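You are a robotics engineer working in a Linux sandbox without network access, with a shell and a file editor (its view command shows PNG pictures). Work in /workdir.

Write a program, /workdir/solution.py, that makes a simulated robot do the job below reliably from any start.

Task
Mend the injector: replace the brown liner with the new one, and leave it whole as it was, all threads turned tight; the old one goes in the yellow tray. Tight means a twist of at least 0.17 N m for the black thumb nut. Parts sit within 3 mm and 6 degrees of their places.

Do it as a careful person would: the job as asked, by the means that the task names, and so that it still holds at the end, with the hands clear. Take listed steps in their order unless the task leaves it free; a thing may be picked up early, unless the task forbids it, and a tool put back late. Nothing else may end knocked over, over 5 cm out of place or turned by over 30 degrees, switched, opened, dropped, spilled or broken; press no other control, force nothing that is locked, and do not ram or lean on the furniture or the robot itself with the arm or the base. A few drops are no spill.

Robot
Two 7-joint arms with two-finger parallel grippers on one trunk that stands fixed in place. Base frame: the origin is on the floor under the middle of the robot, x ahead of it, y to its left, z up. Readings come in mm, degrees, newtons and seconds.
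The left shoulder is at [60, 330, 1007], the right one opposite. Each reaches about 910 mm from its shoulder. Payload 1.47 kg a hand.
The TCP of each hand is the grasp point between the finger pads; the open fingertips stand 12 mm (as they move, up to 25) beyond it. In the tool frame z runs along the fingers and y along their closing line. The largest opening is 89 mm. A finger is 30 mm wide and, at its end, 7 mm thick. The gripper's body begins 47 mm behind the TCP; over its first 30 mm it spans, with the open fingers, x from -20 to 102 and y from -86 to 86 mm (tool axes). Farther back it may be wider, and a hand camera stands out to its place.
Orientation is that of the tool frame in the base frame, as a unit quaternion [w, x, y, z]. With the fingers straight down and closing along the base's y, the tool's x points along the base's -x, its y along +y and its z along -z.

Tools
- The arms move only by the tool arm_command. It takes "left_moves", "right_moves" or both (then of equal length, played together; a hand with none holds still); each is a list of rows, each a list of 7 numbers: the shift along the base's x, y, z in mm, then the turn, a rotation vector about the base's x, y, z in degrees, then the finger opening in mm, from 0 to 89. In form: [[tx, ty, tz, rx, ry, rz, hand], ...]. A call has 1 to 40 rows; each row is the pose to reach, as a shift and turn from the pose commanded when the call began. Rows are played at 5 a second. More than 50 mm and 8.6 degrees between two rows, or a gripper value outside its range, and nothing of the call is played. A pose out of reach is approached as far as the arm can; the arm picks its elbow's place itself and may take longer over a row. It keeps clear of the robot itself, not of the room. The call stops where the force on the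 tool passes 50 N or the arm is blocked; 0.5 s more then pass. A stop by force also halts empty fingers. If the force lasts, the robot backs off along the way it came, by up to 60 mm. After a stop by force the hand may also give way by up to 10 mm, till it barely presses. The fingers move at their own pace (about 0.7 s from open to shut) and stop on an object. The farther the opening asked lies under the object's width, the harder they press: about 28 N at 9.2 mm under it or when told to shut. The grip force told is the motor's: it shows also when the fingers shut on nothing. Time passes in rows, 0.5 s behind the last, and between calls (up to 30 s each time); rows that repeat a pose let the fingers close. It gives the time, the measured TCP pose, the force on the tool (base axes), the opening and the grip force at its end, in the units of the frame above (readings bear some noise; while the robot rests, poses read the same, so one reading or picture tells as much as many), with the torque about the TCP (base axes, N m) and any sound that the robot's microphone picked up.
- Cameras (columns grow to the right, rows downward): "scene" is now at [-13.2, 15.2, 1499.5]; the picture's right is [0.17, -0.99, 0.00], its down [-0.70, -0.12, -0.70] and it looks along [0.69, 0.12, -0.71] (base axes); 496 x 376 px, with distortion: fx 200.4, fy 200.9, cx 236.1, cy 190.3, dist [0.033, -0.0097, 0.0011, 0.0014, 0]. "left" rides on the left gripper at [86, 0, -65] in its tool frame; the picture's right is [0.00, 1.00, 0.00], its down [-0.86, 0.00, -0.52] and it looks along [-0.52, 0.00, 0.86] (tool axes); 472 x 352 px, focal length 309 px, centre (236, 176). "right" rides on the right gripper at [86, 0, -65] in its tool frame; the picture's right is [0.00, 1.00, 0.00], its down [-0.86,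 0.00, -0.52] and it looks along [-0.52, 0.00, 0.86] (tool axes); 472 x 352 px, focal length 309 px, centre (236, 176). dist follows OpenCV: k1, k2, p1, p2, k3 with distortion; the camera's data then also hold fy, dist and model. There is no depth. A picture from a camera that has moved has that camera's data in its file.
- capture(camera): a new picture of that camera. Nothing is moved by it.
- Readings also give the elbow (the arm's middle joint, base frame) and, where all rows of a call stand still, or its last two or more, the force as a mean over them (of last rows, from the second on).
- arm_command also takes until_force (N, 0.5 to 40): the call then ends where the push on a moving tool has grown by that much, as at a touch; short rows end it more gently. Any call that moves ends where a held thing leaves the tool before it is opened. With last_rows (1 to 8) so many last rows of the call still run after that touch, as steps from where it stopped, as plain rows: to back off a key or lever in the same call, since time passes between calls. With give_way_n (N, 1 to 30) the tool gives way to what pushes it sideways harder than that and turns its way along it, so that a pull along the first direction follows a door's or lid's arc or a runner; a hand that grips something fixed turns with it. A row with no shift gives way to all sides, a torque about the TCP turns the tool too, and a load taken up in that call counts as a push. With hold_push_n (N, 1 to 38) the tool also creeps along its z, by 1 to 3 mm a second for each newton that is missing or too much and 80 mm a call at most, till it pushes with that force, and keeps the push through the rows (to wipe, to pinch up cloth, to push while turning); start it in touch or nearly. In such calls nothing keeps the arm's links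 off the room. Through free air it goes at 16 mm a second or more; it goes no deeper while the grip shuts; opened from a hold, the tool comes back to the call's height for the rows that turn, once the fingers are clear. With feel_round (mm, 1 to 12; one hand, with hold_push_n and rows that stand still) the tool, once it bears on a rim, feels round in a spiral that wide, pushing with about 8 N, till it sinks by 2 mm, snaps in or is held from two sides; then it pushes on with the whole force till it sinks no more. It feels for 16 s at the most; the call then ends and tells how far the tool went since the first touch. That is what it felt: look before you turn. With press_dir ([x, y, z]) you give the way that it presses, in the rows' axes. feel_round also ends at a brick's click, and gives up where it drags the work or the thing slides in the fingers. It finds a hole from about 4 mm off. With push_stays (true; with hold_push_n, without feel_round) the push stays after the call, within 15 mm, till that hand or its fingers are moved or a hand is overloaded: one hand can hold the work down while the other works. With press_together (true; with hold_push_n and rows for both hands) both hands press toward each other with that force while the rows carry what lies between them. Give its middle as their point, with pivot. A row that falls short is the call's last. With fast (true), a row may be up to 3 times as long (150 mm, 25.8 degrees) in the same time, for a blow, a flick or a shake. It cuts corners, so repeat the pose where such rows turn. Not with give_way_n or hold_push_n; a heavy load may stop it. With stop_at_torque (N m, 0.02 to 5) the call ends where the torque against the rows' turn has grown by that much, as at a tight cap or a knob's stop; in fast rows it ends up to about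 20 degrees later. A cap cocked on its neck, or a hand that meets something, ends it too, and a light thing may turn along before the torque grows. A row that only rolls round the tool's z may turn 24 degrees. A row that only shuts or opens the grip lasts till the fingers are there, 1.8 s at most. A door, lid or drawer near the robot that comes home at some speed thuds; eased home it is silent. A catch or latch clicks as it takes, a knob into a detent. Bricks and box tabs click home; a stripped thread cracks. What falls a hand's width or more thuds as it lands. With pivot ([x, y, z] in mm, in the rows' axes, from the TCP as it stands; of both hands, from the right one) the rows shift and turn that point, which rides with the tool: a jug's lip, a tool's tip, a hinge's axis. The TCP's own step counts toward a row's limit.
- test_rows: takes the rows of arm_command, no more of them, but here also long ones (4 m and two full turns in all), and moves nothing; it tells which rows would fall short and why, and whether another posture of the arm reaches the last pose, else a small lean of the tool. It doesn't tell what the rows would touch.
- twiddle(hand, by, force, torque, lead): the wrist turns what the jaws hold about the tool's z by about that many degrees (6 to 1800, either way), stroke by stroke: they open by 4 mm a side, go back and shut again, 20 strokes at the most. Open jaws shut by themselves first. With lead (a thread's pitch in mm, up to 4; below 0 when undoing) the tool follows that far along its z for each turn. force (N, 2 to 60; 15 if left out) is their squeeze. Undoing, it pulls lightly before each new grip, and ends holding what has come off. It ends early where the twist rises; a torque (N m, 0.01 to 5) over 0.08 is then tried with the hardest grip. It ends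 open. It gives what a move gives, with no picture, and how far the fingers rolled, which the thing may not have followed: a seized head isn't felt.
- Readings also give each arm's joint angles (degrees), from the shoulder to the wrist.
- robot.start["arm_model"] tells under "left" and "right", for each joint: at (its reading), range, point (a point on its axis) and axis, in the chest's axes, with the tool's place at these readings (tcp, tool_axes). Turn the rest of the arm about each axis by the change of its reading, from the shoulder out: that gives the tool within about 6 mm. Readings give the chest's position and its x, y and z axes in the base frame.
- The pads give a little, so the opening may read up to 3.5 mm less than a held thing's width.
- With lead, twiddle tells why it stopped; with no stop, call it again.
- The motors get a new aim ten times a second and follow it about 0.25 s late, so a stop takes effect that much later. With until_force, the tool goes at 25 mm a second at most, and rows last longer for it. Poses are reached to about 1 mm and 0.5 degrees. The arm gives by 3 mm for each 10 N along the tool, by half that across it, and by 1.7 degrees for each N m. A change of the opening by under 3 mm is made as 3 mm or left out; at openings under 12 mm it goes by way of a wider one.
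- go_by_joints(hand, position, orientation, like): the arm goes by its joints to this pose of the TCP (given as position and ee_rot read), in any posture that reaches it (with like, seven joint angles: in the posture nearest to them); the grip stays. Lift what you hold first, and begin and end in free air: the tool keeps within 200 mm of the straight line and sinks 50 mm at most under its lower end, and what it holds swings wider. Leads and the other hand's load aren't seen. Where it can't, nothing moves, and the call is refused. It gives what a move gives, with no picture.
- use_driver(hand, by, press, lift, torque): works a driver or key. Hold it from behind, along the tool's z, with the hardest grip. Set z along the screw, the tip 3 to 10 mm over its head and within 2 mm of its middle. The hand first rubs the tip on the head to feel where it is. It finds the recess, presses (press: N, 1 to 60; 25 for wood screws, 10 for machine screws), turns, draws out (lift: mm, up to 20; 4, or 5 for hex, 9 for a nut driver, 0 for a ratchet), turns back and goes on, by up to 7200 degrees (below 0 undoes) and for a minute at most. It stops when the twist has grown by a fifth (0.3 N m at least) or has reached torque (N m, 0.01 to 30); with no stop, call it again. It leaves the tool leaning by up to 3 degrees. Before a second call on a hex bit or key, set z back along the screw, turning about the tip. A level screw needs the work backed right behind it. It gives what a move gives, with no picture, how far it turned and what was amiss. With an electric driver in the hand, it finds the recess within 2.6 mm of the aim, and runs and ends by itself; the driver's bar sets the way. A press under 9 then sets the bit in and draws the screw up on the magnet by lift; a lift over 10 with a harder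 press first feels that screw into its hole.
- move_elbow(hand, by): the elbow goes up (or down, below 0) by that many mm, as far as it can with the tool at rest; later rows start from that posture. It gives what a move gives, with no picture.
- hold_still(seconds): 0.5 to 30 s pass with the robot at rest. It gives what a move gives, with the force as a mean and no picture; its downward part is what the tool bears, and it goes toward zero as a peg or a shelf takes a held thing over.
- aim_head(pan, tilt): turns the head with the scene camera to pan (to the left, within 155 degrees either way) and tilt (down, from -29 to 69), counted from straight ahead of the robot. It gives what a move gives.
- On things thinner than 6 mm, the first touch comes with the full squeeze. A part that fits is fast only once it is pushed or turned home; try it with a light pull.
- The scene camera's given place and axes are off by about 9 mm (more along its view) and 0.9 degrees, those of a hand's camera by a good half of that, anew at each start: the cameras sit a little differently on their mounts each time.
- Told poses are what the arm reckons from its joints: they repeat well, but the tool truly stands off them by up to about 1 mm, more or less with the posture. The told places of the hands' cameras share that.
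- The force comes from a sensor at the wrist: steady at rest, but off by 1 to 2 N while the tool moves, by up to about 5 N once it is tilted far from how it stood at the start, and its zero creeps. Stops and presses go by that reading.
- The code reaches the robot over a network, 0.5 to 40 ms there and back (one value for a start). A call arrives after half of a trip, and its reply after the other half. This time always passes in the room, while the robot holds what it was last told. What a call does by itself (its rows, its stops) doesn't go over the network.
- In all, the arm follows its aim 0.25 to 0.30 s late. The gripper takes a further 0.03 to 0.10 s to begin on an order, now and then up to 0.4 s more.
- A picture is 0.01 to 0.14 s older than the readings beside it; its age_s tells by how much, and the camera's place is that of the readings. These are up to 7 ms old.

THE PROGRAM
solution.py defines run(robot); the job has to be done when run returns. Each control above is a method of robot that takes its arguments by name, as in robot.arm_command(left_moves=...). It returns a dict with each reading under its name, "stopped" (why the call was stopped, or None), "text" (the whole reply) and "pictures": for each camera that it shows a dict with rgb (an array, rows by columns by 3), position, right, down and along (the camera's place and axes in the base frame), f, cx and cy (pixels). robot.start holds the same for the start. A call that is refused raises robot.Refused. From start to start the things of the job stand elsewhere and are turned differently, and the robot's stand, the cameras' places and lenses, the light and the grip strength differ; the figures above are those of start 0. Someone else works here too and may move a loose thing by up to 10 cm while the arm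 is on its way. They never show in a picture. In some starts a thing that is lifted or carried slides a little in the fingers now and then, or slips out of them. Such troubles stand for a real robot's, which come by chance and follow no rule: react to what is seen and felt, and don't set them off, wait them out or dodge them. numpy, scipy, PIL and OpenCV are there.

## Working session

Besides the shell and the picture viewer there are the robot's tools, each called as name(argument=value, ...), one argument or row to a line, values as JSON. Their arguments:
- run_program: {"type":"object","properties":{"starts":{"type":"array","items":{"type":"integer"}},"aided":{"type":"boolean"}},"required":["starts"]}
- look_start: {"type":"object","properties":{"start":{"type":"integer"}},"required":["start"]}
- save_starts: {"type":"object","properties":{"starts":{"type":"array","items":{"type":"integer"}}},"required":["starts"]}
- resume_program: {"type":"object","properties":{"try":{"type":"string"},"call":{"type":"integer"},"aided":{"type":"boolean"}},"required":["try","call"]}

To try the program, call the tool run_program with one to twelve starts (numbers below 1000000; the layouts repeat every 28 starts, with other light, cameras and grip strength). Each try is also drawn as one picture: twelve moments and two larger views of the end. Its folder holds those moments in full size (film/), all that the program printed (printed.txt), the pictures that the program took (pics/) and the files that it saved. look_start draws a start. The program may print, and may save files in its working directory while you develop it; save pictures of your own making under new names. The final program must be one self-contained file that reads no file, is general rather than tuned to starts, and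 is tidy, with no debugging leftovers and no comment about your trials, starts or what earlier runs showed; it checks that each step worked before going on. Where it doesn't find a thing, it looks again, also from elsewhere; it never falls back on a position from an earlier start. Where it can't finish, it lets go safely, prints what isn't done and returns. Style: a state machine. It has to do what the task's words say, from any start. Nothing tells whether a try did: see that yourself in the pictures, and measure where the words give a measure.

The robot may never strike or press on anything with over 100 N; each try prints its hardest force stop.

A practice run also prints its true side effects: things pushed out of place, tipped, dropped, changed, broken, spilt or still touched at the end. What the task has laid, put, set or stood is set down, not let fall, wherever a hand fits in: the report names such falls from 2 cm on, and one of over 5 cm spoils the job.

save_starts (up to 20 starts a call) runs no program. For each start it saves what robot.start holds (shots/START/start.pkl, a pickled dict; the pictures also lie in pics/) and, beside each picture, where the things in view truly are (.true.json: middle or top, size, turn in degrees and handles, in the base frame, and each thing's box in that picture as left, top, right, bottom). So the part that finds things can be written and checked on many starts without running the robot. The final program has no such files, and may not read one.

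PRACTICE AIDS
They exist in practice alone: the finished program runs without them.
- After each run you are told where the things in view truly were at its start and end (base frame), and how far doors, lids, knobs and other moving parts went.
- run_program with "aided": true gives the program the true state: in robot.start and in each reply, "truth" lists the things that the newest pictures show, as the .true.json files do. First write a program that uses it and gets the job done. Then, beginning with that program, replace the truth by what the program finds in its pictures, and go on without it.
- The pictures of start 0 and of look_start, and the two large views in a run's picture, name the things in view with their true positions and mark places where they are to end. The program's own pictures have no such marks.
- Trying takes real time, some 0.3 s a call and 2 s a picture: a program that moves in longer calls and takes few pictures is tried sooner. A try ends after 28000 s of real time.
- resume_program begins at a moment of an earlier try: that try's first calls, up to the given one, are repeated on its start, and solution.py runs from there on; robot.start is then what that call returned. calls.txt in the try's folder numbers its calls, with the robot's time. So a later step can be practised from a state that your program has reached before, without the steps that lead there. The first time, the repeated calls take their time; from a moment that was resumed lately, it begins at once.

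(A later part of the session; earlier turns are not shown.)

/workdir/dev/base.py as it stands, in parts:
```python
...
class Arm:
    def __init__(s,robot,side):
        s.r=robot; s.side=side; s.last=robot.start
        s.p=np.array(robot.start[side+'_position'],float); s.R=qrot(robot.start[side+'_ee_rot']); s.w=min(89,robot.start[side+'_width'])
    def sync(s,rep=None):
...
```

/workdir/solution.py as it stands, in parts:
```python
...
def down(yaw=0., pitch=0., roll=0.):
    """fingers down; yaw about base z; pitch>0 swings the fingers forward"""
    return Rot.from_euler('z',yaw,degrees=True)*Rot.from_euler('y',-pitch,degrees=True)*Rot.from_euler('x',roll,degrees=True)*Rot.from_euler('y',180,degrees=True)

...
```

```bash
cd /workdir; cat > dev/p1_geom.py <<'EOF'
import cv2
import numpy as np
from scipy.spatial.transform import Rotation

BENCH = 750.0
UP = np.array([0.0, 0.0, 1.0])


# ---------------------------------------------------------------- poses (4 x 4 matrices, mm and degrees)

def shift(x=0.0, y=0.0, z=0.0):
    pose = np.eye(4)
    pose[:3, 3] = x, y, z
    return pose


def turn(x=0.0, y=0.0, z=0.0):
    pose = np.eye(4)
    pose[:3, :3] = Rotation.from_rotvec([x, y, z], degrees=True).as_matrix()
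    return pose


def inverse(pose):
    back = np.eye(4)
    back[:3, :3] = pose[:3, :3].T
    back[:3, 3] = -pose[:3, :3].T @ pose[:3, 3]
    return back


def apply(pose, points):
    return np.asarray(points, float) @ pose[:3, :3].T + pose[:3, 3]


def nudge(six):
    return shift(*six[:3]) @ turn(*six[3:])


def rotvec(pose):
    return Rotation.from_matrix(pose[:3, :3]).as_rotvec(degrees=True)


def bearing(vector):
    return float(np.degrees(np.arctan2(vector[1], vector[0])))


def heading(degrees):
    return np.array([np.cos(np.radians(degrees)), np.sin(np.radians(degrees)), 0.0])


def wrap(degrees, period=360.0):
    return (degrees + period / 2) % period - period / 2


def length(vector):
    return float(np.linalg.norm(vector))


# ---------------------------------------------------------------- shapes

def disc(diameter, x=0.0, corners=24):
    angles = np.arange(corners) * 2 * np.pi / corners
    return np.stack([x + diameter / 2 * np.cos(angles), diameter / 2 * np.sin(angles)], 1)


def slab(long, wide, radius=0.0):
    points = []
    for quarter, (sx, sy) in enumerate([(1, 1), (-1, 1), (-1, -1), (1, -1)]):
        middle = np.array([sx * (long / 2 - radius), sy * (wide / 2 - radius)])
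        for angle in np.linspace(0, 90, 5) if radius else [0]:
            points.append(middle + radius * heading(90 * quarter + angle)[:2])
    return np.array(points)


class Prism:
    """A convex outline drawn out from z = low to z = high. A flat one is a mark on a face."""

    def __init__(self, colour, outline, low, high):
        self.colour, self.outline, self.low, self.high = colour, outline, low, high
        sides = np.roll(outline, -1, 0) - outline
        normals = np.stack([sides[:, 1], -sides[:, 0], 0 * sides[:, 0]], 1)
        normals /= np.linalg.norm(normals, axis=1)[:, None]
        self.normals = np.vstack([normals, UP, -UP])
        self.offsets = np.r_[(normals[:, :2] * outline).sum(1), high, -low]
        self.middle = np.r_[outline.mean(0), (low + high) / 2]

    def entry(self, eye, rays, grow=0.0):
        """For each ray, the multiple of it at which it enters the prism (inf for a miss)."""
        room = self.offsets + grow - self.normals @ eye
        rate = rays @ self.normals.T
        rate[np.abs(rate) < 1e-9] = 1e-9
        reach = room / rate
        enter = np.where(rate < 0, reach, -np.inf).max(1)
        leave = np.where(rate > 0, reach, np.inf).min(1)
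        return np.where((enter <= leave + 1e-9) & (leave > 0), enter, np.inf)

    def distance(self, points):
        return (points @ self.normals.T - self.offsets).max(1)

    def corners(self):
        return np.vstack([np.c_[self.outline, np.full(len(self.outline), z)] for z in (self.low, self.high)])

    def silhouette(self, eye, spacing):
        """Points on the outline seen from the eye, and the outline's direction at each."""
        count = len(self.outline)
        facing = self.normals @ eye > self.offsets
        side, lower, upper = facing[:count], *np.split(self.corners(), 2)
        if self.low == self.high:
            edges = [(upper, np.roll(upper, -1, 0), np.full(count, facing[-2]))]
        else:
            edges = [(upper, np.roll(upper, -1, 0), side != facing[-2]),
                     (lower, np.roll(lower, -1, 0), side != facing[-1]),
                     (lower, upper, side != np.roll(side, 1))]
        points, tangents = [np.zeros((0, 3))], [np.zeros((0, 3))]
        for starts, ends, used in edges:
            for start, end in zip(starts[used], ends[used]):
                span = length(end - start)
                steps = max(1, int(span / spacing))
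                points.append(start + np.outer((np.arange(steps) + 0.5) / steps, end - start))
                tangents.append(np.tile((end - start) / span, (steps, 1)))
        return np.vstack(points), np.vstack(tangents)
EOF
cat > dev/p3_fit.py <<'EOF'
# ---------------------------------------------------------------- pictures and fitting shapes to them

class Picture:
    """A picture with its camera's pose (x right, y down, z along the view)."""

    def __init__(self, data):
        self.rgb = np.asarray(data['rgb'], np.float32)
        self.focal = np.array([data['f'], data.get('fy', data['f'])], float)
        self.centre = np.array([data['cx'], data['cy']], float)
        self.dist = np.array(data.get('dist', np.zeros(5)), float)
        self.told = shift(*data['position'])
        axes = np.stack([data['right'], data['down'], data['along']], 1)
        self.told[:3, :3] = Rotation.from_matrix(axes).as_matrix()
        self.pose = self.told
        self.tool = None
        self.fingers = []

    def pixels(self, local):
        """Pixel places of points given in the camera's own frame."""
        x, y = (local[..., axis] / np.maximum(local[..., 2], 1.0) for axis in (0, 1))
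        k1, k2, p1, p2, _ = self.dist
        r2 = np.minimum(x * x + y * y, 4.0)
        gain = 1 + k1 * r2 + k2 * r2 * r2
        bent = np.stack([x * gain + 2 * p1 * x * y + p2 * (r2 + 2 * x * x),
                         y * gain + p1 * (r2 + 2 * y * y) + 2 * p2 * x * y], -1)
        return bent * self.focal + self.centre + PIXEL_ORIGIN

    def project(self, points):
        return self.pixels(apply(inverse(self.pose), points))

    def rays(self, pixels):
        flat = (np.asarray(pixels, float) - self.centre - PIXEL_ORIGIN) / self.focal
        return np.c_[flat, np.ones(len(flat))] @ self.pose[:3, :3].T

    def inside(self, pixels, margin=0.0):
        size = np.array(self.rgb.shape[1::-1]) - 1
        return ((pixels >= margin) & (pixels <= size - margin)).all(-1)

    def sample(self, pixels):
        pixels = pixels.astype(np.float32)
        return cv2.remap(self.rgb, pixels[..., 0], pixels[..., 1], cv2.INTER_LINEAR, borderMode=cv2.BORDER_REPLICATE)


def cast(picture, pixels, scene):
    """For each pixel, the index in the scene (a list of prisms with poses) of what it shows, or -1."""
    rays, eye = picture.rays(pixels), picture.pose[:3, 3]
    depths = np.full((len(scene) + 1, len(rays)), 1e6)
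    for index, (prism, pose) in enumerate(scene):
        grow = 0.05 if prism.low == prism.high else 0.0
        depths[index + 1] = prism.entry(apply(inverse(pose), eye), rays @ pose[:3, :3], grow)
    return depths.argmin(0) - 1


def placed(shape, pose):
    return [(prism, pose) for prism in shape]


def edge_samples(picture, shape, pose, others, spacing):
    """Where the shape's outline should show with clear contrast: its points in the shape's frame, the
    outward direction in the picture and the expected step of colour."""
    scene = placed(shape, pose) + others + picture.fingers
    eye = apply(inverse(pose), picture.pose[:3, 3])
    found = [(index, *prism.silhouette(eye, spacing)) for index, prism in enumerate(shape)]
    owner = np.concatenate([np.full(len(points), index) for index, points, _ in found])
    points, tangents = (np.vstack([item[k] for item in found]) for k in (1, 2))
    pixels = picture.project(apply(pose, points))
    along = picture.project(apply(pose, points + 0.1 * tangents)) - pixels
    along /= np.linalg.norm(along, axis=1)[:, None] + 1e-9
    outward = np.stack([along[:, 1], -along[:, 0]], 1)
    middles = picture.project(apply(pose, np.array([prism.middle for prism in shape])))[owner]
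    outward *= np.sign(((pixels - middles) * outward).sum(1))[:, None]
    probes = [pixels + outward * offset for offset in (-0.3, -2.0, 0.3, 3.0)]
    shown = cast(picture, np.vstack(probes), scene).reshape(4, -1)
    names = np.array([prism.colour for prism, _ in scene] + ['bench'])[shown]
    keep = picture.inside(pixels, 4) & (shown[0] == owner) & (names[1] == names[0]) & (names[2] == names[3])
    steps = np.array([CONTRAST.get(pair, np.zeros(3)) for pair in zip(names[0], names[3])]).reshape(-1, 3)
    keep &= steps.any(1)
    return points[keep], outward[keep], steps[keep]


def find_edges(picture, pixels, outward, steps, radius):
    """How far outward of each pixel the edge lies, and how strong it is."""
    offsets = np.arange(-radius - 1, radius + 1.01, 0.5)
    along = np.stack([-outward[:, 1], outward[:, 0]], 1)
    line = pixels[:, None] + outward[:, None] * offsets[None, :, None]
    colours = sum(picture.sample(line + along[:, None] * side) for side in (-1, 0, 1)) / 3
    profile = (colours * steps[:, None]).sum(2)
    slope = profile[:, 2:] - profile[:, :-2]
    nearness = 1 - 0.3 * (offsets[2:-2] / radius) ** 2
    best = (slope[:, 1:-1] * nearness).argmax(1) + 1
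    before, peak, after = (slope[np.arange(len(best)), best + k] for k in (-1, 0, 1))
    fine = np.clip(0.5 * (after - before) / np.maximum(2 * peak - before - after, 1e-6), -1, 1)
    return offsets[best + 1] + 0.5 * fine, peak


def fit_edges(items, sigmas, radii, spacing=2.5):
    """Finds the numbers that lay the shapes' outlines on the pictures' edges.

    Each item is (picture, shape, others, locate); locate(numbers) gives the camera's pose and the
    shape's. The numbers start at zero and are held there loosely by their sigmas. Returns them and, for
    each item, the share and the count of its outline's points that lie on an edge."""
    sigmas = np.array(sigmas, float)
    numbers = np.zeros(len(sigmas))

    def pixels_of(picture, locate, points, values):
        camera, pose = locate(values)
        return picture.pixels(apply(inverse(camera) @ pose, points))

    for radius in radii:
        rows, misses, weights, owners = [], [], [], []
        for index, (picture, shape, others, locate) in enumerate(items):
            picture.pose, pose = locate(numbers)
            points, outward, steps = edge_samples(picture, shape, pose, others, spacing)
            if len(points):
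                pixels = pixels_of(picture, locate, points, numbers)
                miss, strength = find_edges(picture, pixels, outward, steps, radius)
                moved = [pixels_of(picture, locate, points, numbers + 0.01 * unit) for unit in np.eye(len(numbers))]
                rows.append(np.stack([((new - pixels) * outward).sum(1) / 0.01 for new in moved], 1))
                misses.append(miss)
                weights.append(np.clip((strength - WEAK_EDGE) / (2 * WEAK_EDGE), 0, 1))
                owners.append(np.full(len(points), index))
        if not rows:
            return numbers, [(0.0, 0)] * len(items)
        jacobian, miss, weight, owner = np.vstack(rows), *map(np.concatenate, (misses, weights, owners))
        step = np.zeros(len(numbers))
        for scale in np.geomspace(radius, max(0.5, radius / 6), 6):
            trust = weight / (1 + ((miss - jacobian @ step) / scale) ** 2) ** 2
            step = np.linalg.solve(jacobian.T * trust @ jacobian + np.diag(sigmas ** -2),
                                   jacobian.T @ (trust * miss) - numbers / sigmas ** 2)
        numbers = numbers + step
    good = (np.abs(miss - jacobian @ step) < 1.0) & (weight > 0)
    return numbers, [(good[owner == k].sum() / max(1, (owner == k).sum()), int(good[owner == k].sum()))
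                     for k in range(len(items))]
EOF
cat > dev/p2_model.py <<'EOF'
PIXEL_ORIGIN = -0.5
WEAK_EDGE = 3.0
GREY = np.ones(3) / 3
SHADES = {'black': 0, 'teal': 1, 'brown': 1.2, 'grey': 2, 'bench': 2.4}
CONTRAST = {}
for a in SHADES:
    for b in SHADES:
        if abs(SHADES[a]-SHADES[b])>0.7: CONTRAST[a,b]=GREY*np.sign(SHADES[b]-SHADES[a])
CONTRAST['red','green']=np.array([-.5,.5,0])
for b in ('grey','bench'):
    CONTRAST['green',b]=np.array([.6,-.4,0]); CONTRAST['blue',b]=np.array([.7,0,-.3])
BODY=[Prism('teal',slab(150,120),0,10),Prism('grey',slab(52,46,3),10,68),Prism('grey',slab(116,36,10),68,76),
      Prism('steel',disc(5,45,8),76,99),Prism('steel',disc(5,-45,8),76,99)]
HEAD=[Prism('grey',slab(112,30,8),0,10),Prism('grey',disc(21),10,22),Prism('green',disc(21),22,36),Prism('red',disc(5,0,12),36,36)]
NUT=[Prism('black',disc(14),0,6),Prism('black',disc(25),6,20)]
RING=[Prism('black',disc(15.5),0,9)]
def finger_shapes(w):
    tip=np.interp(w,[0,25,33,40,60,89],[24.7,24.7,24.1,23.7,20.6,11.6])
    out=[]
    for s in(-1,1):
        out.append((Prism('finger',slab(34,11),tip-12,tip+2),shift(y=s*(w/2+3.5))))
        out.append((Prism('finger',slab(34,17),tip-45,tip-8),shift(y=s*(w/2+6.5))))
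        out.append((Prism('finger',slab(40,40),-80,tip-35),shift(y=s*(w/2+18))))
    return out
EOF
cat > dev/t_model.py <<'EOF'
import pickle,glob,sys
for f in('p1_geom','p2_model','p3_fit'): exec(open(f'/workdir/dev/{f}.py').read())
np.set_printoptions(precision=2,suppress=True,linewidth=150)
MOUNT=shift(87.4,0.5,-64); MOUNT[:3,:3]=Rotation.from_matrix(np.array([[0,1,0],[-0.855,0,-0.5187],[-0.5187,0,0.855]]).T).as_matrix()
def load(f,w=89):
    p=Picture(pickle.load(open(f,'rb'))['pic']); p.tool=p.told@inverse(MOUNT); p.fingers=[(a,p.tool@b) for a,b in finger_shapes(w)]; return p
def draw(p,scene,sc=3,crop=None):
    im=cv2.resize(p.rgb.astype('u1'),None,fx=sc,fy=sc,interpolation=cv2.INTER_CUBIC)
    for pr,pose in scene:
        eye=apply(inverse(pose),p.pose[:3,3]); pts,_=pr.silhouette(eye,1.5)
        top=np.vstack([np.linspace(a,b,max(2,int(length(a-b)/2))) for a,b in zip(pr.outline,np.roll(pr.outline,1,0))])
        pts=np.vstack([pts,np.c_[top,np.full(len(top),pr.high)]])
        for u,v in (p.project(apply(pose,pts))+0.5)*sc-0.5: cv2.circle(im,(int(round(u)),int(round(v))),1 if sc>4 else 0,(255,0,255),-1)
    im=im[::-1,::-1]
    if crop: im=im[crop[1]*sc:crop[3]*sc,crop[0]*sc:crop[2]*sc]
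    return im
def save(ims,cols,name='tmp/a.png'):
    while len(ims)%cols: ims.append(ims[0]*0)
    cv2.imwrite('/workdir/'+name,np.vstack([np.hstack(ims[i:i+cols]) for i in range(0,len(ims),cols)])[...,::-1])
def assembled(): 
    def mv(sh,x,z): return [Prism(p.colour,p.outline+[x,0],p.low+z,p.high+z) for p in sh]
    return BODY+mv(HEAD,0,76)+mv(NUT,45,86)+mv(NUT,-45,86)
if __name__=='__main__':
    ps=[load(f) for f in sorted(glob.glob('runs/007_start9/A*.pkl'))]
    B=shift(576,119,750)@turn(z=-69); ALL=assembled()
    items=[(p,ALL[:1],placed(ALL[1:],B),lambda x,p=p:(p.told@nudge(x[:6]),B@nudge([x[6],x[7],x[8],0,0,x[9]]))) for p in ps]
    x,q=fit_edges(items,[10]*3+[2]*3+[5,5,5,5],[14,10,6,4,3,2,2]); print(x,np.array(q).T)
    B=B@nudge([x[6],x[7],x[8],0,0,x[9]])
    save([draw(ps[k],placed(ALL,B),4,(116,56,356,296)) for k in (0,2,7,9)],2)
EOF
time python3 dev/t_model.py
```

```text
[-3.11  1.94 -1.72 -0.23 -0.44  0.35 -1.73 -1.1  -0.8  -0.57] [[  0.94   1.     0.99   1.     0.96   0.98   0.98   1.     1.     0.95]
 [122.   152.   201.   161.   122.   161.   199.   182.   183.   183.  ]]
real	0m1.364s
user	0m1.079s
sys	0m0.193s
```

View /workdir/tmp/a.png

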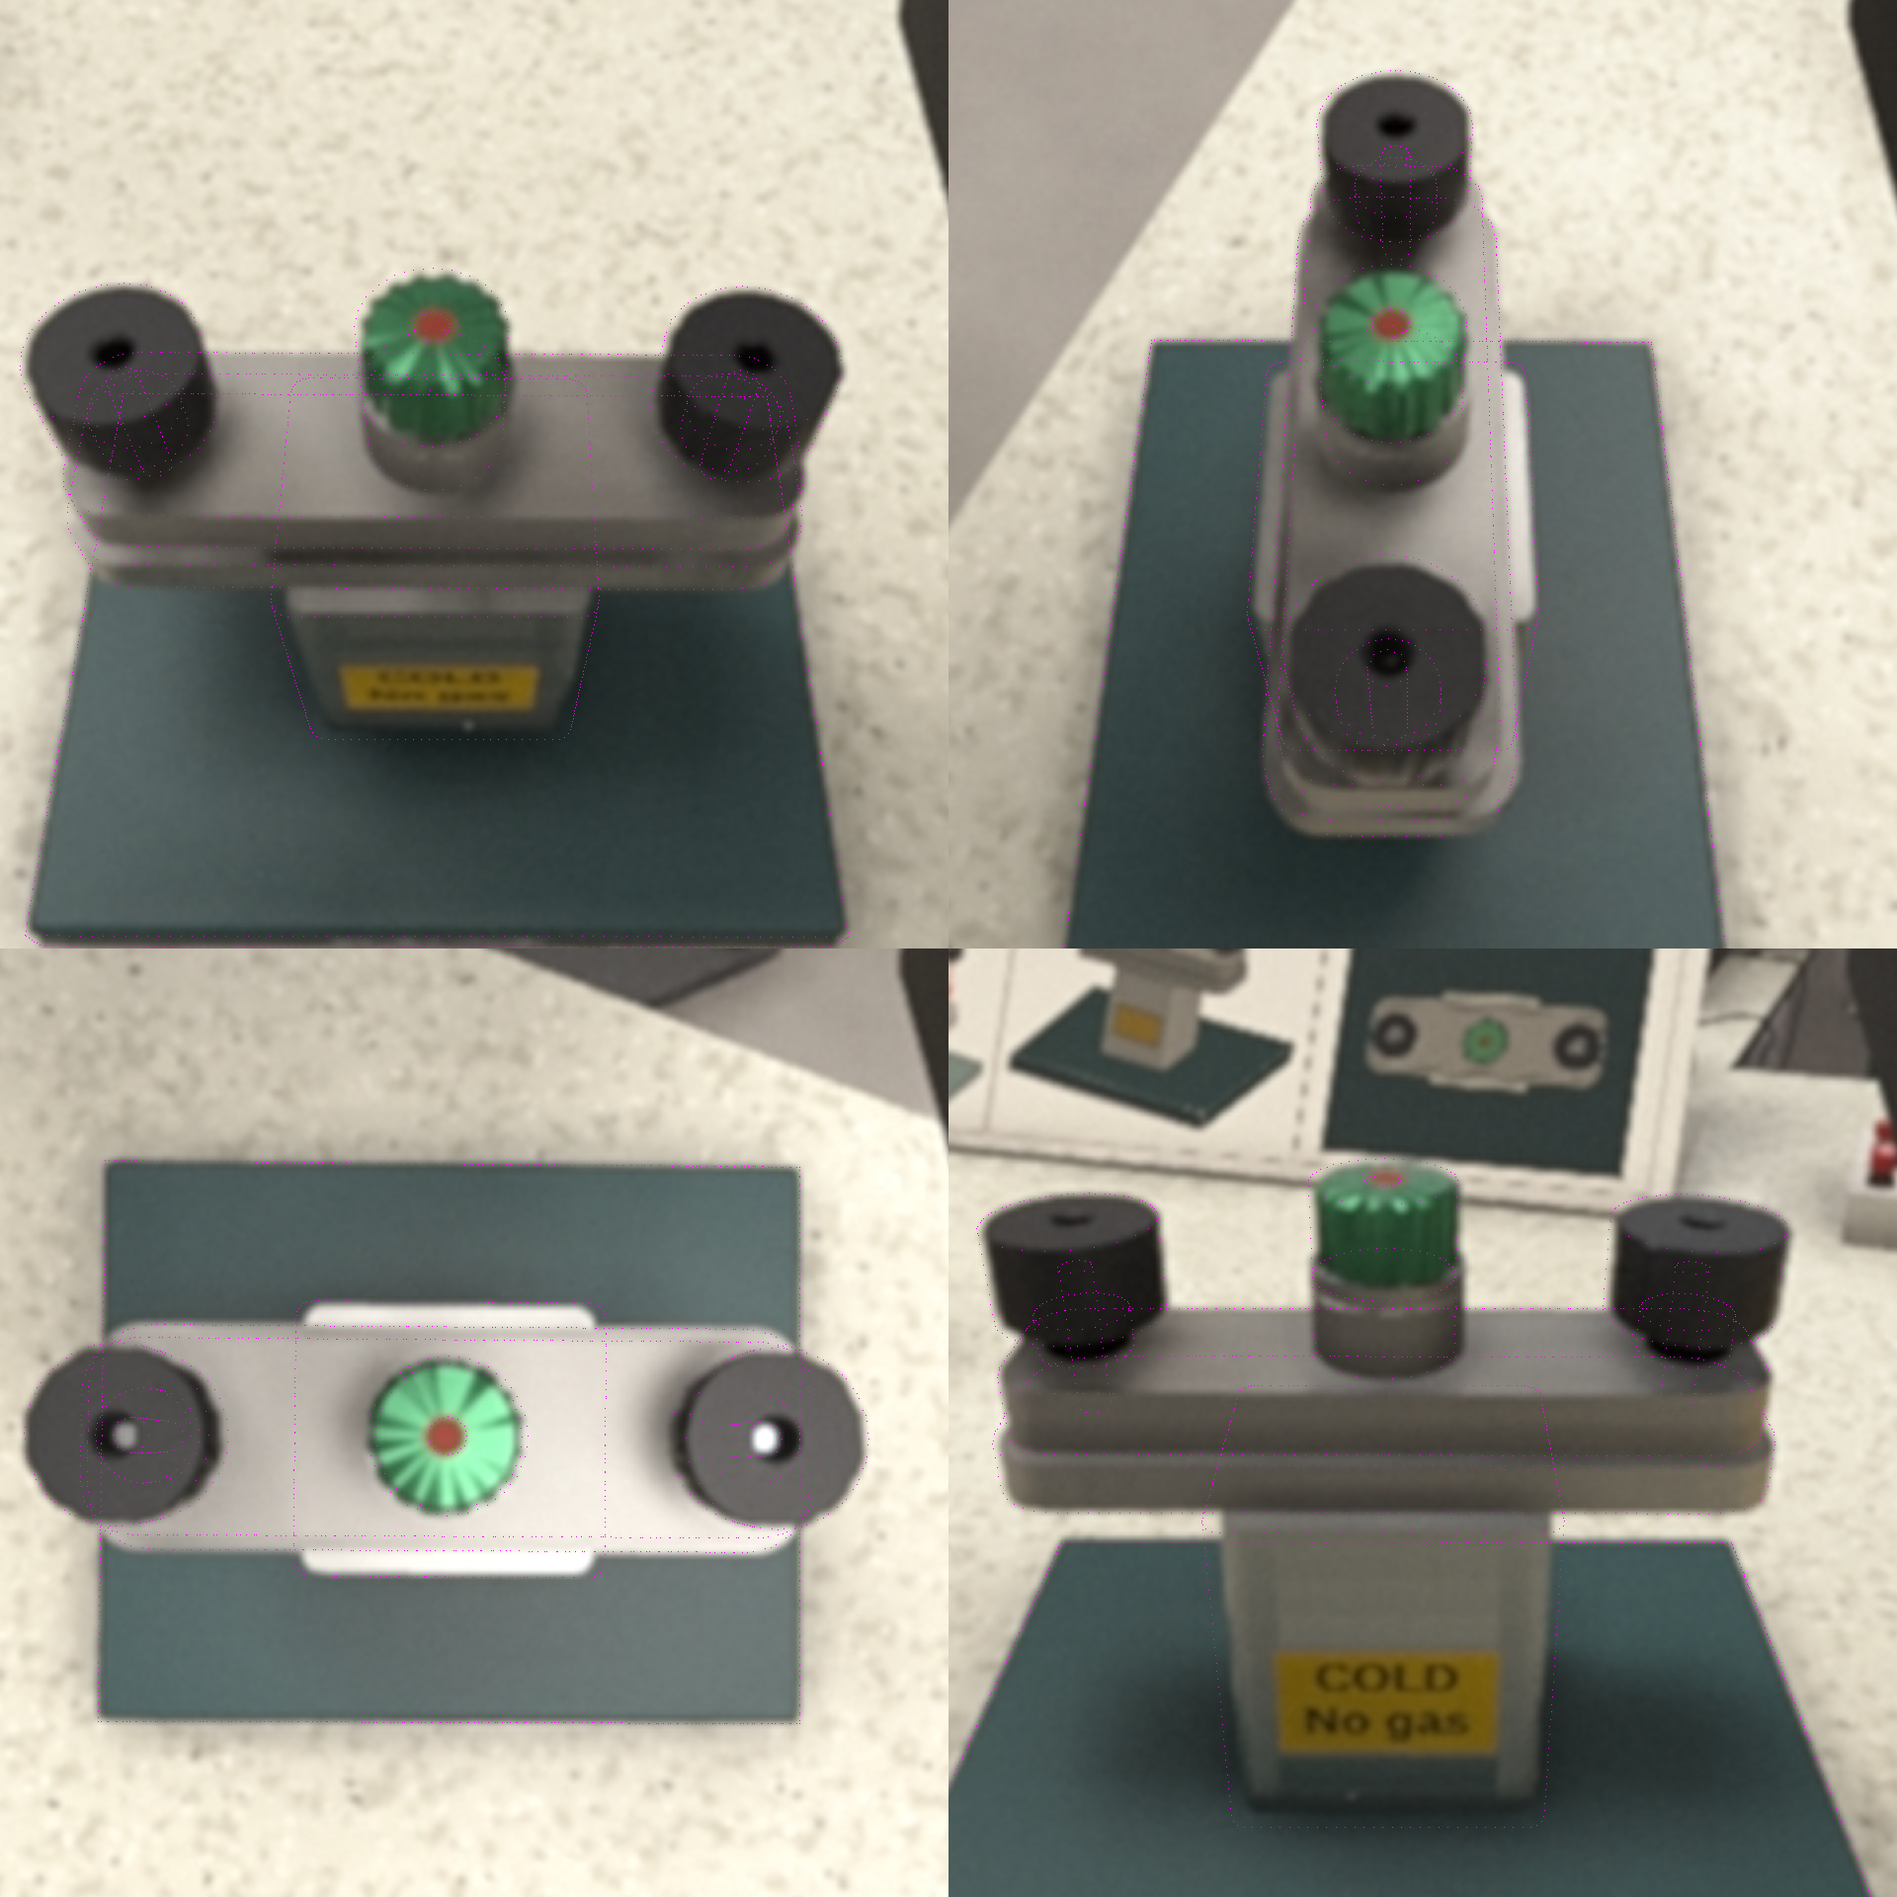

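```bash
cd /workdir; cat > dev/t_dims.py <<'EOF'
exec(open('/workdir/dev/t_model.py').read().split("if __name__")[0])
rigid=inverse
def inverse(p): return np.linalg.inv(p)
def mv(sh,x,z): return [Prism(p.colour,p.outline+[x,0],p.low+z,p.high+z) for p in sh]
BODY=[Prism('teal',slab(150,120),0,10),Prism('grey',slab(49,45,3),10,68),Prism('grey',slab(114,36,9),68,76),
      Prism('steel',disc(5,45,8),76,99),Prism('steel',disc(5,-45,8),76,99)]
A=BODY+mv(HEAD,0,76)+mv(NUT,45,86)+mv(NUT,-45,86)
C=BODY+mv(RING,0,76)+[Prism('brown',disc(6.3),85,94)]
B=shift(576,119,750)@turn(z=-69)@nudge([-1.7,-1.1,-.8,0,0,-.57]); M=nudge([-3.11,1.94,-1.72,-.23,-.44,.35])
def run(sets,which):
    views=[(load(f),S) for fs,S in sets for f in sorted(glob.glob(fs))]
    nv=len(views); items=[]
    for k,(p,S) in enumerate(views):
        for j,(S2,i) in enumerate(which):
            if i>=len(BODY) and S2 is not S: continue
            pr=S[i]
            def loc(x,p=p,k=k,j=j,pr=pr):
                d=x[6*nv+6*j:6*nv+6*j+6]; ext=np.ptp(pr.outline,axis=0); h=max(pr.high-pr.low,1)
                m=np.diag([1+d[0]/ext[0],1+d[1]/ext[1],1+(d[3]-d[2])/h,1])
                return p.told@M@nudge(x[6*k:6*k+6]),B@shift(pr.middle[0]+d[4],d[5],pr.low+d[2])@m@shift(-pr.middle[0],0,-pr.low)
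            items.append((p,[pr],placed([q for q in S if q is not pr],B),loc))
    sig=[1,1,1,.2,.2,.2]*nv
    for j in range(len(which)): sig+=([.3,.3,.01,2,.01,.01] if j==0 else [2,2,2,2,1,1])
    x,q=fit_edges(items,sig,[5,3,2,2])
    print(x[:6*nv].reshape(-1,6))
    for j,(S,i) in enumerate(which):
        pr=S[i]; d=x[6*nv+6*j:6*nv+6*j+6]; print(pr.colour,np.ptp(pr.outline,axis=0)+d[:2],np.array([pr.low,pr.high])+d[2:4],d[4:])
run([('runs/007_start9/A*.pkl',A),('runs/008_start9/C*.pkl',C)],[(A,0),(A,1),(A,2),(A,5),(A,7),(A,8),(A,10),(A,12),(C,5),(C,6)])
EOF
time python3 dev/t_dims.py
```

```text
[[-0.11 -0.26 -0.07  0.05 -0.01 -0.  ]
 [ 0.24 -0.14 -0.04  0.03  0.03  0.02]
 [-0.05  0.15 -0.04 -0.02 -0.    0.01]
 [ 0.08 -0.15 -0.05  0.02  0.01 -0.  ]
 [ 0.    0.   -0.   -0.    0.    0.  ]
 [ 0.35 -0.2  -0.06  0.04  0.02  0.05]
 [-0.07 -0.   -0.01 -0.   -0.01 -0.  ]
 [-0.06 -0.03  0.07  0.01 -0.01 -0.01]
 [-0.16  0.13 -0.05 -0.01 -0.02  0.  ]
 [ 0.27 -0.19  0.02  0.02  0.03 -0.  ]
 [ 0.33 -0.01 -0.02  0.    0.04 -0.  ]
 [ 0.18 -0.3  -0.09  0.05  0.02 -0.  ]
 [-0.14  0.17  0.06 -0.03 -0.02 -0.01]
 [ 0.19  0.1  -0.02 -0.01  0.02  0.  ]
 [ 0.29  0.05  0.   -0.    0.03  0.  ]
 [ 0.08  0.01 -0.   -0.    0.01  0.  ]
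 [ 0.13  0.09  0.07 -0.    0.01  0.  ]
 [-0.1   0.05  0.02  0.   -0.01  0.  ]]
teal [149.99 120.  ] [-0. 10.] [ 0. -0.]
grey [49.5  43.72] [11.19 67.9 ] [0.12 0.14]
grey [114.79  36.  ] [67.85 76.  ] [-0.06  0.  ]
grey [112.  30.] [76. 86.] [0. 0.]
green [20.17 21.  ] [ 98. 112.] [0.21 0.03]
red [5. 5.] [112. 112.] [0. 0.]
black [24.28 24.97] [ 92.64 106.  ] [ 0.02 -0.12]
black [24.7  24.56] [ 92.6  105.32] [0.   0.03]
black [15.5 15.5] [76. 85.] [0. 0.]
brown [6.24 6.6 ] [84.81 93.94] [0.11 0.15]
real	0m5.628s
user	0m5.280s
sys	0m0.103s
```

```bash
cd /workdir; sed -i 's|depths\[index + 1\] = prism.entry(apply(inverse(pose), eye), rays @ pose\[:3, :3\], grow)|back = inverse(pose)\n        depths[index + 1] = prism.entry(apply(back, eye), rays @ back[:3, :3].T, grow)|' dev/p3_fit.py; time python3 dev/t_dims.py | tail -16
```

```text
 [ 0.16  0.35 -0.17  0.04 -0.13  0.  ]
 [ 0.57  0.44 -0.33  0.09 -0.08  0.06]
 [ 0.86 -0.03  0.14 -0.1  -0.19  0.13]
 [ 0.54  0.41  0.36 -0.01 -0.15  0.07]
 [-0.03  0.24  0.46  0.06 -0.    0.14]
 [-0.01  0.3  -0.14  0.11  0.    0.07]]
teal [149.85 119.74] [-0.   10.52] [-0.  0.]
grey [48.16 44.52] [16.02 68.51] [0.14 0.04]
grey [115.08  36.61] [68.55 76.01] [0.12 0.04]
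grey [112.    30.27] [76.   86.29] [-0.   -0.13]
green [20.27 20.36] [ 98.6  110.95] [0.25 0.11]
red [5.31 5.15] [112.47 112.  ] [0.22 0.09]
black [24.34 24.35] [ 92.6  105.76] [0.32 0.12]
black [24.32 24.33] [ 92.61 105.89] [0.08 0.07]
black [15.69 15.7 ] [76.64 84.5 ] [ 0.27 -0.  ]
brown [6.38 6.42] [84.44 92.61] [0.13 0.14]
real	0m7.868s
user	0m8.219s
sys	0m0.061s
```

```bash
cd /workdir
cat > dev/p2_model.py <<'EOF'


def moved(shape, x=0.0, z=0.0):
    return [Prism(prism.colour, prism.outline + [x, 0], prism.low + z, prism.high + z) for prism in shape]


# Each shape stands on z = 0 of its own frame. The injector's bar runs along its x.
PLATE_TOP, FLANGE_TOP, STUD_TOP, STUD_X = 10.5, 76.0, 99.0, 45.0
LINER_LENGTH, HOLDER_TOP, HOLDER_FLOOR, TRAY_FLOOR, TRAY_RIM = 78.0, 35.0, 4.0, 4.0, 24.0
BODY = [Prism('teal', slab(150, 120), 0, PLATE_TOP),
        Prism('column', slab(48, 44.5, 3), PLATE_TOP, 68.5),
        Prism('grey', slab(115, 36.5, 9), 68.5, FLANGE_TOP),
        *(Prism('steel', disc(5, x, 8), FLANGE_TOP, STUD_TOP) for x in (STUD_X, -STUD_X))]
HEAD = [Prism('grey', slab(112, 30.2, 8), 0, 10), Prism('grey', disc(21), 10, 22.5),
        Prism('green', disc(20.3), 22.5, 35.5), Prism('red', disc(5.2, 0, 12), 36, 36),
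        *(Prism('hole', disc(5.5, x, 12), 10, 10) for x in (STUD_X, -STUD_X))]
NUT = [Prism('black', disc(13), 0, 6.5), Prism('black', disc(24.4), 6.5, 20)]
RING = [Prism('black', disc(15.7), 0, 8.6)]
OLD_LINER = [Prism('brown', disc(6.35, 0, 12), 0, LINER_LENGTH)]
NEW_LINER = [Prism('blue', disc(6.35, 0, 12), 0, LINER_LENGTH)]
HOLDER = [Prism('white', disc(92), 0, HOLDER_TOP)]
TRAY = [Prism('yellow', slab(130, 110), 0, TRAY_FLOOR),
        *(Prism('yellow', slab(4, 110) + [x, 0], 0, TRAY_RIM) for x in (63, -63)),
        *(Prism('yellow', slab(130, 4) + [0, y], 0, TRAY_RIM) for y in (53, -53))]


def fingertip(opening):
    """How far the fingertips stand beyond the TCP."""
    return float(np.interp(opening, [25, 33, 40, 60, 89], [24.7, 24.2, 23.7, 20.6, 11.6]))


def finger_shape(opening, grow=0.0):
    """Pads, ribs and links of both fingers in the tool's frame."""
    tip, shape = fingertip(opening), []
    for side in (1, -1):
        for wide, thick, low, high in ((30, 7, tip - 40, tip), (22, 12.5, tip - 40, tip - 9), (30, 38, -60, tip - 32)):
            outline = slab(wide + 2 * grow, thick + grow) + [0, side * (opening + thick + grow) / 2]
            shape.append(Prism('finger', outline, low, high + grow))
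    return shape


def contrast_table():
    """The step of colour, as weights of red, green and blue, from a face to what lies beside it."""
    brightness = np.ones(3) / 3
    table = {('red', 'green'): np.array([-0.5, 0.5, 0.0]), ('hole', 'grey'): brightness}
    for dark in ('black', 'teal', 'brown'):
        for light in ('grey', 'bench', 'white', 'yellow'):
            table[dark, light], table[light, dark] = brightness, -brightness
    for light in ('grey', 'bench', 'white'):
        table['green', light] = np.array([0.7, -0.3, 0.0])
        table['blue', light] = np.array([0.7, 0.0, -0.3])
    table['black', 'teal'] = np.array([0.0, 0.5, 0.5])
    table['blue', 'teal'] = np.array([0.0, 0.0, -1.0])
    table['brown', 'teal'] = np.array([-0.5, 0.25, 0.25])
    return table


CONTRAST = contrast_table()
WEAK_EDGE = 3.0
PIXEL_ORIGIN = -0.5


EOF
cat > dev/p4_find.py <<'EOF'


# ---------------------------------------------------------------- finding things by colour

def colour_maps(picture):
    """For each colour, how much each pixel looks like it (0 to 1), judged against the bench's white."""
    rgb = cv2.GaussianBlur(picture.rgb, (0, 0), 0.6)
    flat = rgb[::3, ::3].reshape(-1, 3)
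    level = flat.mean(1)
    white = np.median(flat[(level >= np.percentile(level, 70)) & (level <= np.percentile(level, 92))], 0)
    red, green, blue = np.moveaxis(rgb / white, 2, 0)
    light = (red + green + blue) / 3
    spread = np.maximum(np.maximum(red, green), blue) - np.minimum(np.minimum(red, green), blue)

    def ramp(value, low, high):
        return np.clip((value - low) / (high - low), 0, 1)

    cool = (np.minimum(green, blue) - red) / (light + 0.1)
    return {'teal': ramp(cool, 0.04, 0.12) * ramp(light, 0.65, 0.5) * ramp(np.abs(green - blue), 0.14, 0.08),
            'yellow': ramp((np.minimum(red, green) - blue) / (light + 0.1), 0.3, 0.5),
            'green': ramp((green - np.maximum(red, blue)) / (light + 0.1), 0.1, 0.22),
            'blue': ramp((blue - red) / (light + 0.1), 0.08, 0.3) * ramp(blue - green, 0.0, 0.05),
            'brown': ramp((red - blue) / (light + 0.1), 0.15, 0.3) * ramp(red, 0.7, 0.55),
            'black': ramp(light, 0.48, 0.36) * ramp(spread / (light + 0.1), 0.2, 0.12),
            'bench': ramp(light, 0.6, 0.72) * ramp(spread, 0.18, 0.12)}


def open_view(picture):
    """Where the picture isn't covered by the fingers."""
    free = np.ones(picture.rgb.shape[:2], np.uint8)
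    for prism, pose in picture.fingers:
        cv2.fillConvexPoly(free, cv2.convexHull(picture.project(apply(pose, prism.corners())).astype(np.int32)), 0)
    return cv2.erode(free, np.ones((5, 5), np.uint8)).astype(np.float32)


class Plan:
    """The pictures' colours laid out on a grid over the part of the bench that the hand can work on."""
    CELL = 2.0
    XS, YS = np.arange(330, 900, CELL), np.arange(-480, 680, CELL)
    GRID = np.stack([*np.meshgrid(XS, YS, indexing='ij'), np.zeros((len(XS), len(YS)))], -1)

    def __init__(self, pictures):
        self.views = [(picture, colour_maps(picture), open_view(picture)) for picture in pictures]

    def layers(self, colour, height):
        """For each picture, the colour's map on the plane at this height, and where it is in view."""
        for picture, maps, free in self.views:
            local = apply(inverse(picture.pose), self.GRID + height * UP)
            pixels = picture.pixels(local).astype(np.float32)
            seen = (cv2.remap(free, pixels, None, cv2.INTER_LINEAR) > 0.99) & (local[..., 2] > 20)
            yield cv2.remap(maps[colour].astype(np.float32), pixels, None, cv2.INTER_LINEAR) * seen, seen

    def layer(self, colour, height):
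        values, seen = (np.sum(stack, 0) for stack in zip(*self.layers(colour, height)))
        return (values / np.maximum(seen, 1)).astype(np.float32), seen > 0

    def find_slab(self, colour, long, wide, height):
        """The best match of a coloured rectangle with bench round it: its score, place and bearing."""
        inner, seen = self.layer(colour, height)
        outer = self.layer('bench', height)[0] - inner
        span = np.arange(-60, 61) * self.CELL
        dx, dy = np.meshgrid(span, span, indexing='ij')
        best = (-1.0, None, 0.0)
        for yaw in np.arange(0, 180, 4.0):
            c, s, _ = heading(yaw)
            gap = np.maximum(np.abs(dx * c + dy * s) - long / 2, np.abs(dy * c - dx * s) - wide / 2)
            bands = [((gap > low) & (gap < high)).astype(np.float32) for low, high in ((-24, -1), (1, 12))]
            score = sum(cv2.filter2D(image, -1, band / band.sum(), borderType=cv2.BORDER_CONSTANT)
                        for image, band in zip((1.4 * inner, 0.6 * outer), bands)) / 2
            cell = np.unravel_index(score.argmax(), score.shape)
            if score[cell] > best[0]:
                best = (float(score[cell]), self.GRID[cell], yaw)
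        return best

    def find_rod(self, colour, low, high):
        """The best match of a thin upright rod of this colour between two heights: its score and place."""
        stack = [self.layer(colour, height)[0] for height in np.linspace(low, high, 6)]
        thin = [image - cv2.morphologyEx(image, cv2.MORPH_OPEN, np.ones((11, 11), np.uint8)) for image in stack]
        score = cv2.GaussianBlur(0.5 * (np.mean(thin, 0) + np.min(thin, 0)), (0, 0), 0.8)
        cell = np.unravel_index(score.argmax(), score.shape)
        return float(score[cell]), self.GRID[cell]

    def room(self):
        """For each cell, the distance to the nearest that isn't seen to be bare bench."""
        bare = cv2.medianBlur((self.layer('bench', BENCH)[0] > 0.4).astype(np.uint8), 3)
        return cv2.distanceTransform(np.pad(bare, 1), cv2.DIST_L2, 5)[1:-1, 1:-1] * self.CELL
EOF
cat > dev/p5_hand.py <<'EOF'


# ---------------------------------------------------------------- the hand

class Trouble(Exception):
    """A step didn't work."""


class Slipped(Trouble):
    """The held thing has left the fingers."""


def stance(position, yaw, pitch=0.0):
    """The tool's pose. At yaw 0 its camera looks along x; a pitch above 0 swings the fingers that way."""
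    return shift(*position) @ turn(z=yaw) @ turn(y=180 - pitch)


class Hand:
    """One arm with its gripper and camera. Its yaw is counted on through the range of the last joint."""
    STRETCH, WRIST_BACK, WRIST_ASIDE = 641.0, 247.0, 76.0

    def __init__(self, robot, side):
        self.robot, self.side = robot, side
        self.sense = 1 if side == 'left' else -1
        self.shoulder = np.add(robot.start['chest position'], robot.start['arm_model'][side]['point'][0])
        self.reply = robot.start
        self.opening = 89.0
        self.holding = False
        self.mount = inverse(self.pose) @ Picture(robot.start['pictures'][side]).told

    def reading(self, name):
        return np.array(self.reply[f'{self.side}_{name}'], float)

    @property
    def position(self):
        return self.reading('position')

    @property
    def width(self):
        return float(self.reading('width'))

    @property
    def pose(self):
        pose = shift(*self.position)
        pose[:3, :3] = Rotation.from_quat(np.roll(self.reading('ee_rot'), -1)).as_matrix()
        return pose

    @property
    def yaw(self):
        expected = self.mid_yaw(self.position) + self.sense * self.reading('joint angles')[6]
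        return expected + wrap(bearing(self.pose[:3, 1]) - 90 - expected)

    @property
    def pitch(self):
        fingers = self.pose[:3, 2]
        return float(np.degrees(np.arctan2(fingers @ heading(self.yaw), -fingers[2])))

    def mid_yaw(self, position):
        """The yaw at which the last joint stands in the middle of its range."""
        return bearing(position - self.shoulder) + 180 * self.sense

    def easy_yaw(self, position, yaw, period=360.0):
        """Of the yaws that are alike, the one that suits the last joint."""
        liked = self.mid_yaw(position) - (0 if period > 180 else 45 * self.sense)
        return liked + wrap(yaw - liked, period)

    def slack(self, pose):
        """By how much the arm could stretch beyond this pose."""
        fingers = pose[:3, 2]
        arm = pose[:3, 3] - self.WRIST_BACK * fingers - self.shoulder
        aside = arm - (arm @ fingers) * fingers
        return self.STRETCH - length(arm - self.WRIST_ASIDE * aside / length(aside))

    def within_reach(self, position, spare=12.0):
        """The nearest place that the hand reaches with the fingers down."""
        position = np.array(position, float)
        while self.slack(stance(position, 0)) < spare:
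            position = position - 3 * heading(bearing(position - self.shoulder))
        return position

    def play(self, rows, **options):
        """Plays rows of shift and turn with the present opening. Tells whether they ran to their end."""
        rows = [[float(value) for value in (*row, self.opening)] for row in rows]
        self.reply = self.robot.arm_command(**{self.side + '_moves': rows}, **options)
        if self.holding and self.width < 2:
            self.holding = False
            raise Slipped('it slipped out of the fingers')
        return not self.reply['stopped']

    def go(self, position=None, yaw=None, pitch=0.0, step=35.0, exact=False):
        """Goes straight to a pose through free air and makes sure that it got there."""
        goal = np.r_[self.position if position is None else position, self.yaw if yaw is None else yaw, pitch]
        target = stance(goal[:3], *goal[3:])
        for attempt in range(8):
            now, back = np.r_[self.position, self.yaw, self.pitch], inverse(self.pose)
            way = goal - now
            off, askew = length(way[:3]), abs(way[3]) + abs(way[4])
            if attempt and off < (0.3 if exact and attempt < 3 else 1.5) and askew < 1.0:
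                return
            count = int(np.ceil(max(off / step, length(way[3:]) / 7.5, 1)))
            rows = []
            for share in np.arange(1, min(count, 21) + 1) / count:
                spot = now + way * share
                rows.append([*(spot[:3] - now[:3]), *rotvec(stance(spot[:3], *spot[3:]) @ back)])
            if not self.play(rows + rows[-1:] * (2 if count <= 21 else 0)):
                raise Trouble('the hand was stopped on its way')
            if 'out of reach' in self.reply['text'] and length(self.position - target[:3, 3]) > off - 2 > 0:
                break
        raise Trouble('a pose is out of reach')

    def slide(self, way, step=10.0, **options):
        """Shifts the hand without turning it. Tells whether it went all the way."""
        way = np.asarray(way, float)
        count = int(np.clip(np.ceil(length(way) / step), 1, 39))
        rows = [[*(way * k / count), 0, 0, 0] for k in range(1, count + 1)]
        return self.play(rows + rows[-1:], **options)

    def touch(self, way, force=2.0, step=1.5):
        """Shifts the hand till it meets something. Tells whether it did."""
        return not self.slide(way, step, until_force=force)

    def roll(self, degrees, step=22.5, **options):
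        """Turns the upright hand about its own axis. Tells whether it went all the way."""
        count = int(np.ceil(abs(degrees) / step)) or 1
        rows = [[0, 0, 0, 0, 0, degrees * k / count] for k in range(1, count + 1)]
        return self.play(rows + rows[-1:], **options)

    def open_to(self, opening):
        self.opening, self.holding = opening, False
        self.play([[0] * 6] * 2)

    def unwind(self, position, yaw):
        """Goes by the joints to a pose with the fingers down, in the plain posture with the elbow up."""
        like = [-self.sense * bearing(position - self.shoulder), 20, 0, 90, 0, 70, self.sense * (yaw - self.mid_yaw(position))]
        orientation = np.roll(Rotation.from_matrix(stance(position, yaw)[:3, :3]).as_quat(), 1)
        self.reply = self.robot.go_by_joints(hand=self.side, position=[float(value) for value in position],
                                             orientation=orientation.tolist(), like=[float(value) for value in like])

    def look(self):
        picture = Picture(self.robot.capture(camera=self.side)['pictures'][self.side])
        picture.tool = self.pose
        picture.pose = picture.tool @ self.mount
        picture.fingers = placed(finger_shape(self.width, 1.5), picture.tool)
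        return picture
EOF
cat > dev/debug.py <<'EOF'


# ======== development logging
import pickle as _pickle, time as _time
np.set_printoptions(precision=1, suppress=True, linewidth=170)
_LOG = []
_LAST = {}
_look = Hand.look
def _logged_look(self):
    p = _look(self)
    _LOG.append(dict(data=_LAST['pic'], tool=p.tool, width=self.width, mount=self.mount, truth=_LAST.get('truth'), clock=self.reply['clock'], tag=_LAST.get('tag')))
    _pickle.dump(_LOG[-1], open('v%03d.pkl' % (len(_LOG) - 1), 'wb'))
    return p
Hand.look = _logged_look
class _Spy:
    def __init__(s, robot):
        s.r = robot; s.start = robot.start; s.Refused = robot.Refused; s.f = open('trace.txt', 'w'); s.n = 0
    def __getattr__(s, name):
        def call(**kw):
            s.n += 1
            r = getattr(s.r, name)(**kw)
            if name == 'capture':
                _LAST['pic'] = r['pictures'][kw['camera']]; _LAST['truth'] = r.get('truth')
                if kw['camera'] == 'scene': _pickle.dump(_LAST['pic'], open('scene%d.pkl' % s.n, 'wb'))
                s.f.write('%d capture %s v%03d\n' % (s.n, kw['camera'], len(_LOG)))
            elif 'clock' in r:
                rows = kw.get('left_moves')
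                arg = ('%dx%s' % (len(rows), np.round(rows[-1], 1)) if rows else '') + ''.join(' %s=%s' % (k, v) for k, v in kw.items() if not k.endswith('_moves') and k not in ('like', 'orientation'))
                ex = ' | '.join(l for l in r['text'].split('\n') if not l.startswith(('clock', 'left_', 'right_', 'chest', 'head pan', 'left joints', 'right joints')))
                s.f.write('%d %.1f %s %s -> %s w%.1f g%.0f F%s T%s J%s %s\n' % (s.n, r['clock'], name[:3], arg, r['left_position'], r['left_width'], r['left_grasp_force'], r['left_ft_force'], r['left_ft_torque'], [round(j) for j in r['left_joint angles']], ex[:260]))
                _LAST['clock'] = r['clock']
            _LAST['n'] = s.n
            s.f.flush()
            return r
        return call
def dbg(*a):
    print('[%d %.0fs v%d]' % (_LAST.get('n', 0), _LAST.get('clock', 0), len(_LOG) - 1), *[round(x, 2) if isinstance(x, float) else x for x in a])
_run = run
def run(robot):
    t = _time.time()
    try: _run(_Spy(robot))
    finally: print('real time %.0f s' % (_time.time() - t))
EOF
cat > dev/build.sh <<'EOF'
#!/bin/bash
# build.sh [final]  : debug build keeps lines with dbg( ; final drops them
cd /workdir/dev
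cat p1_geom.py p2_model.py p3_fit.py p4_find.py p5_hand.py ${JOB:-p6_job.py} > all.py
if [ "$1" = final ]; then grep -v 'dbg(' all.py > ../solution.py; else cat all.py debug.py > ../solution.py; fi
python3 -m py_compile ../solution.py
EOF
chmod +x dev/build.sh
cat > dev/x_calib.py <<'EOF'


def run(robot):
    hand, other = Hand(robot, 'left'), Hand(robot, 'right')
    other.unwind(np.array([330., -480, 1100]), -45)
    hand.reply = other.reply
    pics=[]
    p=np.array([430.,330,1080]); hand.unwind(p, 45); hand.go(p,45,-12); pics.append(hand.look())
    scene=Picture(robot.capture(camera='scene')['pictures']['scene'])
    hand.go([470,160,1080],15,-12); pics.append(hand.look())
    hand.go([480,-30,1080],-10,-12); pics.append(hand.look())
    plan=Plan(pics)
    s,c,yaw=plan.find_slab('teal',150,120,BENCH+10); dbg('body',s,c,yaw)
    dbg('tray',*plan.find_slab('yellow',130,110,BENCH+15)); dbg('rod',*plan.find_rod('blue',790,828))
    for z,order in((990,1),(905,-1)):
        p=hand.within_reach(c+z*UP); m=hand.mid_yaw(p)
        hand.go(p,m-135*order)
        for k in range(4):
            if k: hand.roll(90*order)
            hand.look()
EOF
JOB=x_calib.py dev/build.sh
```

```text
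(no output)
```

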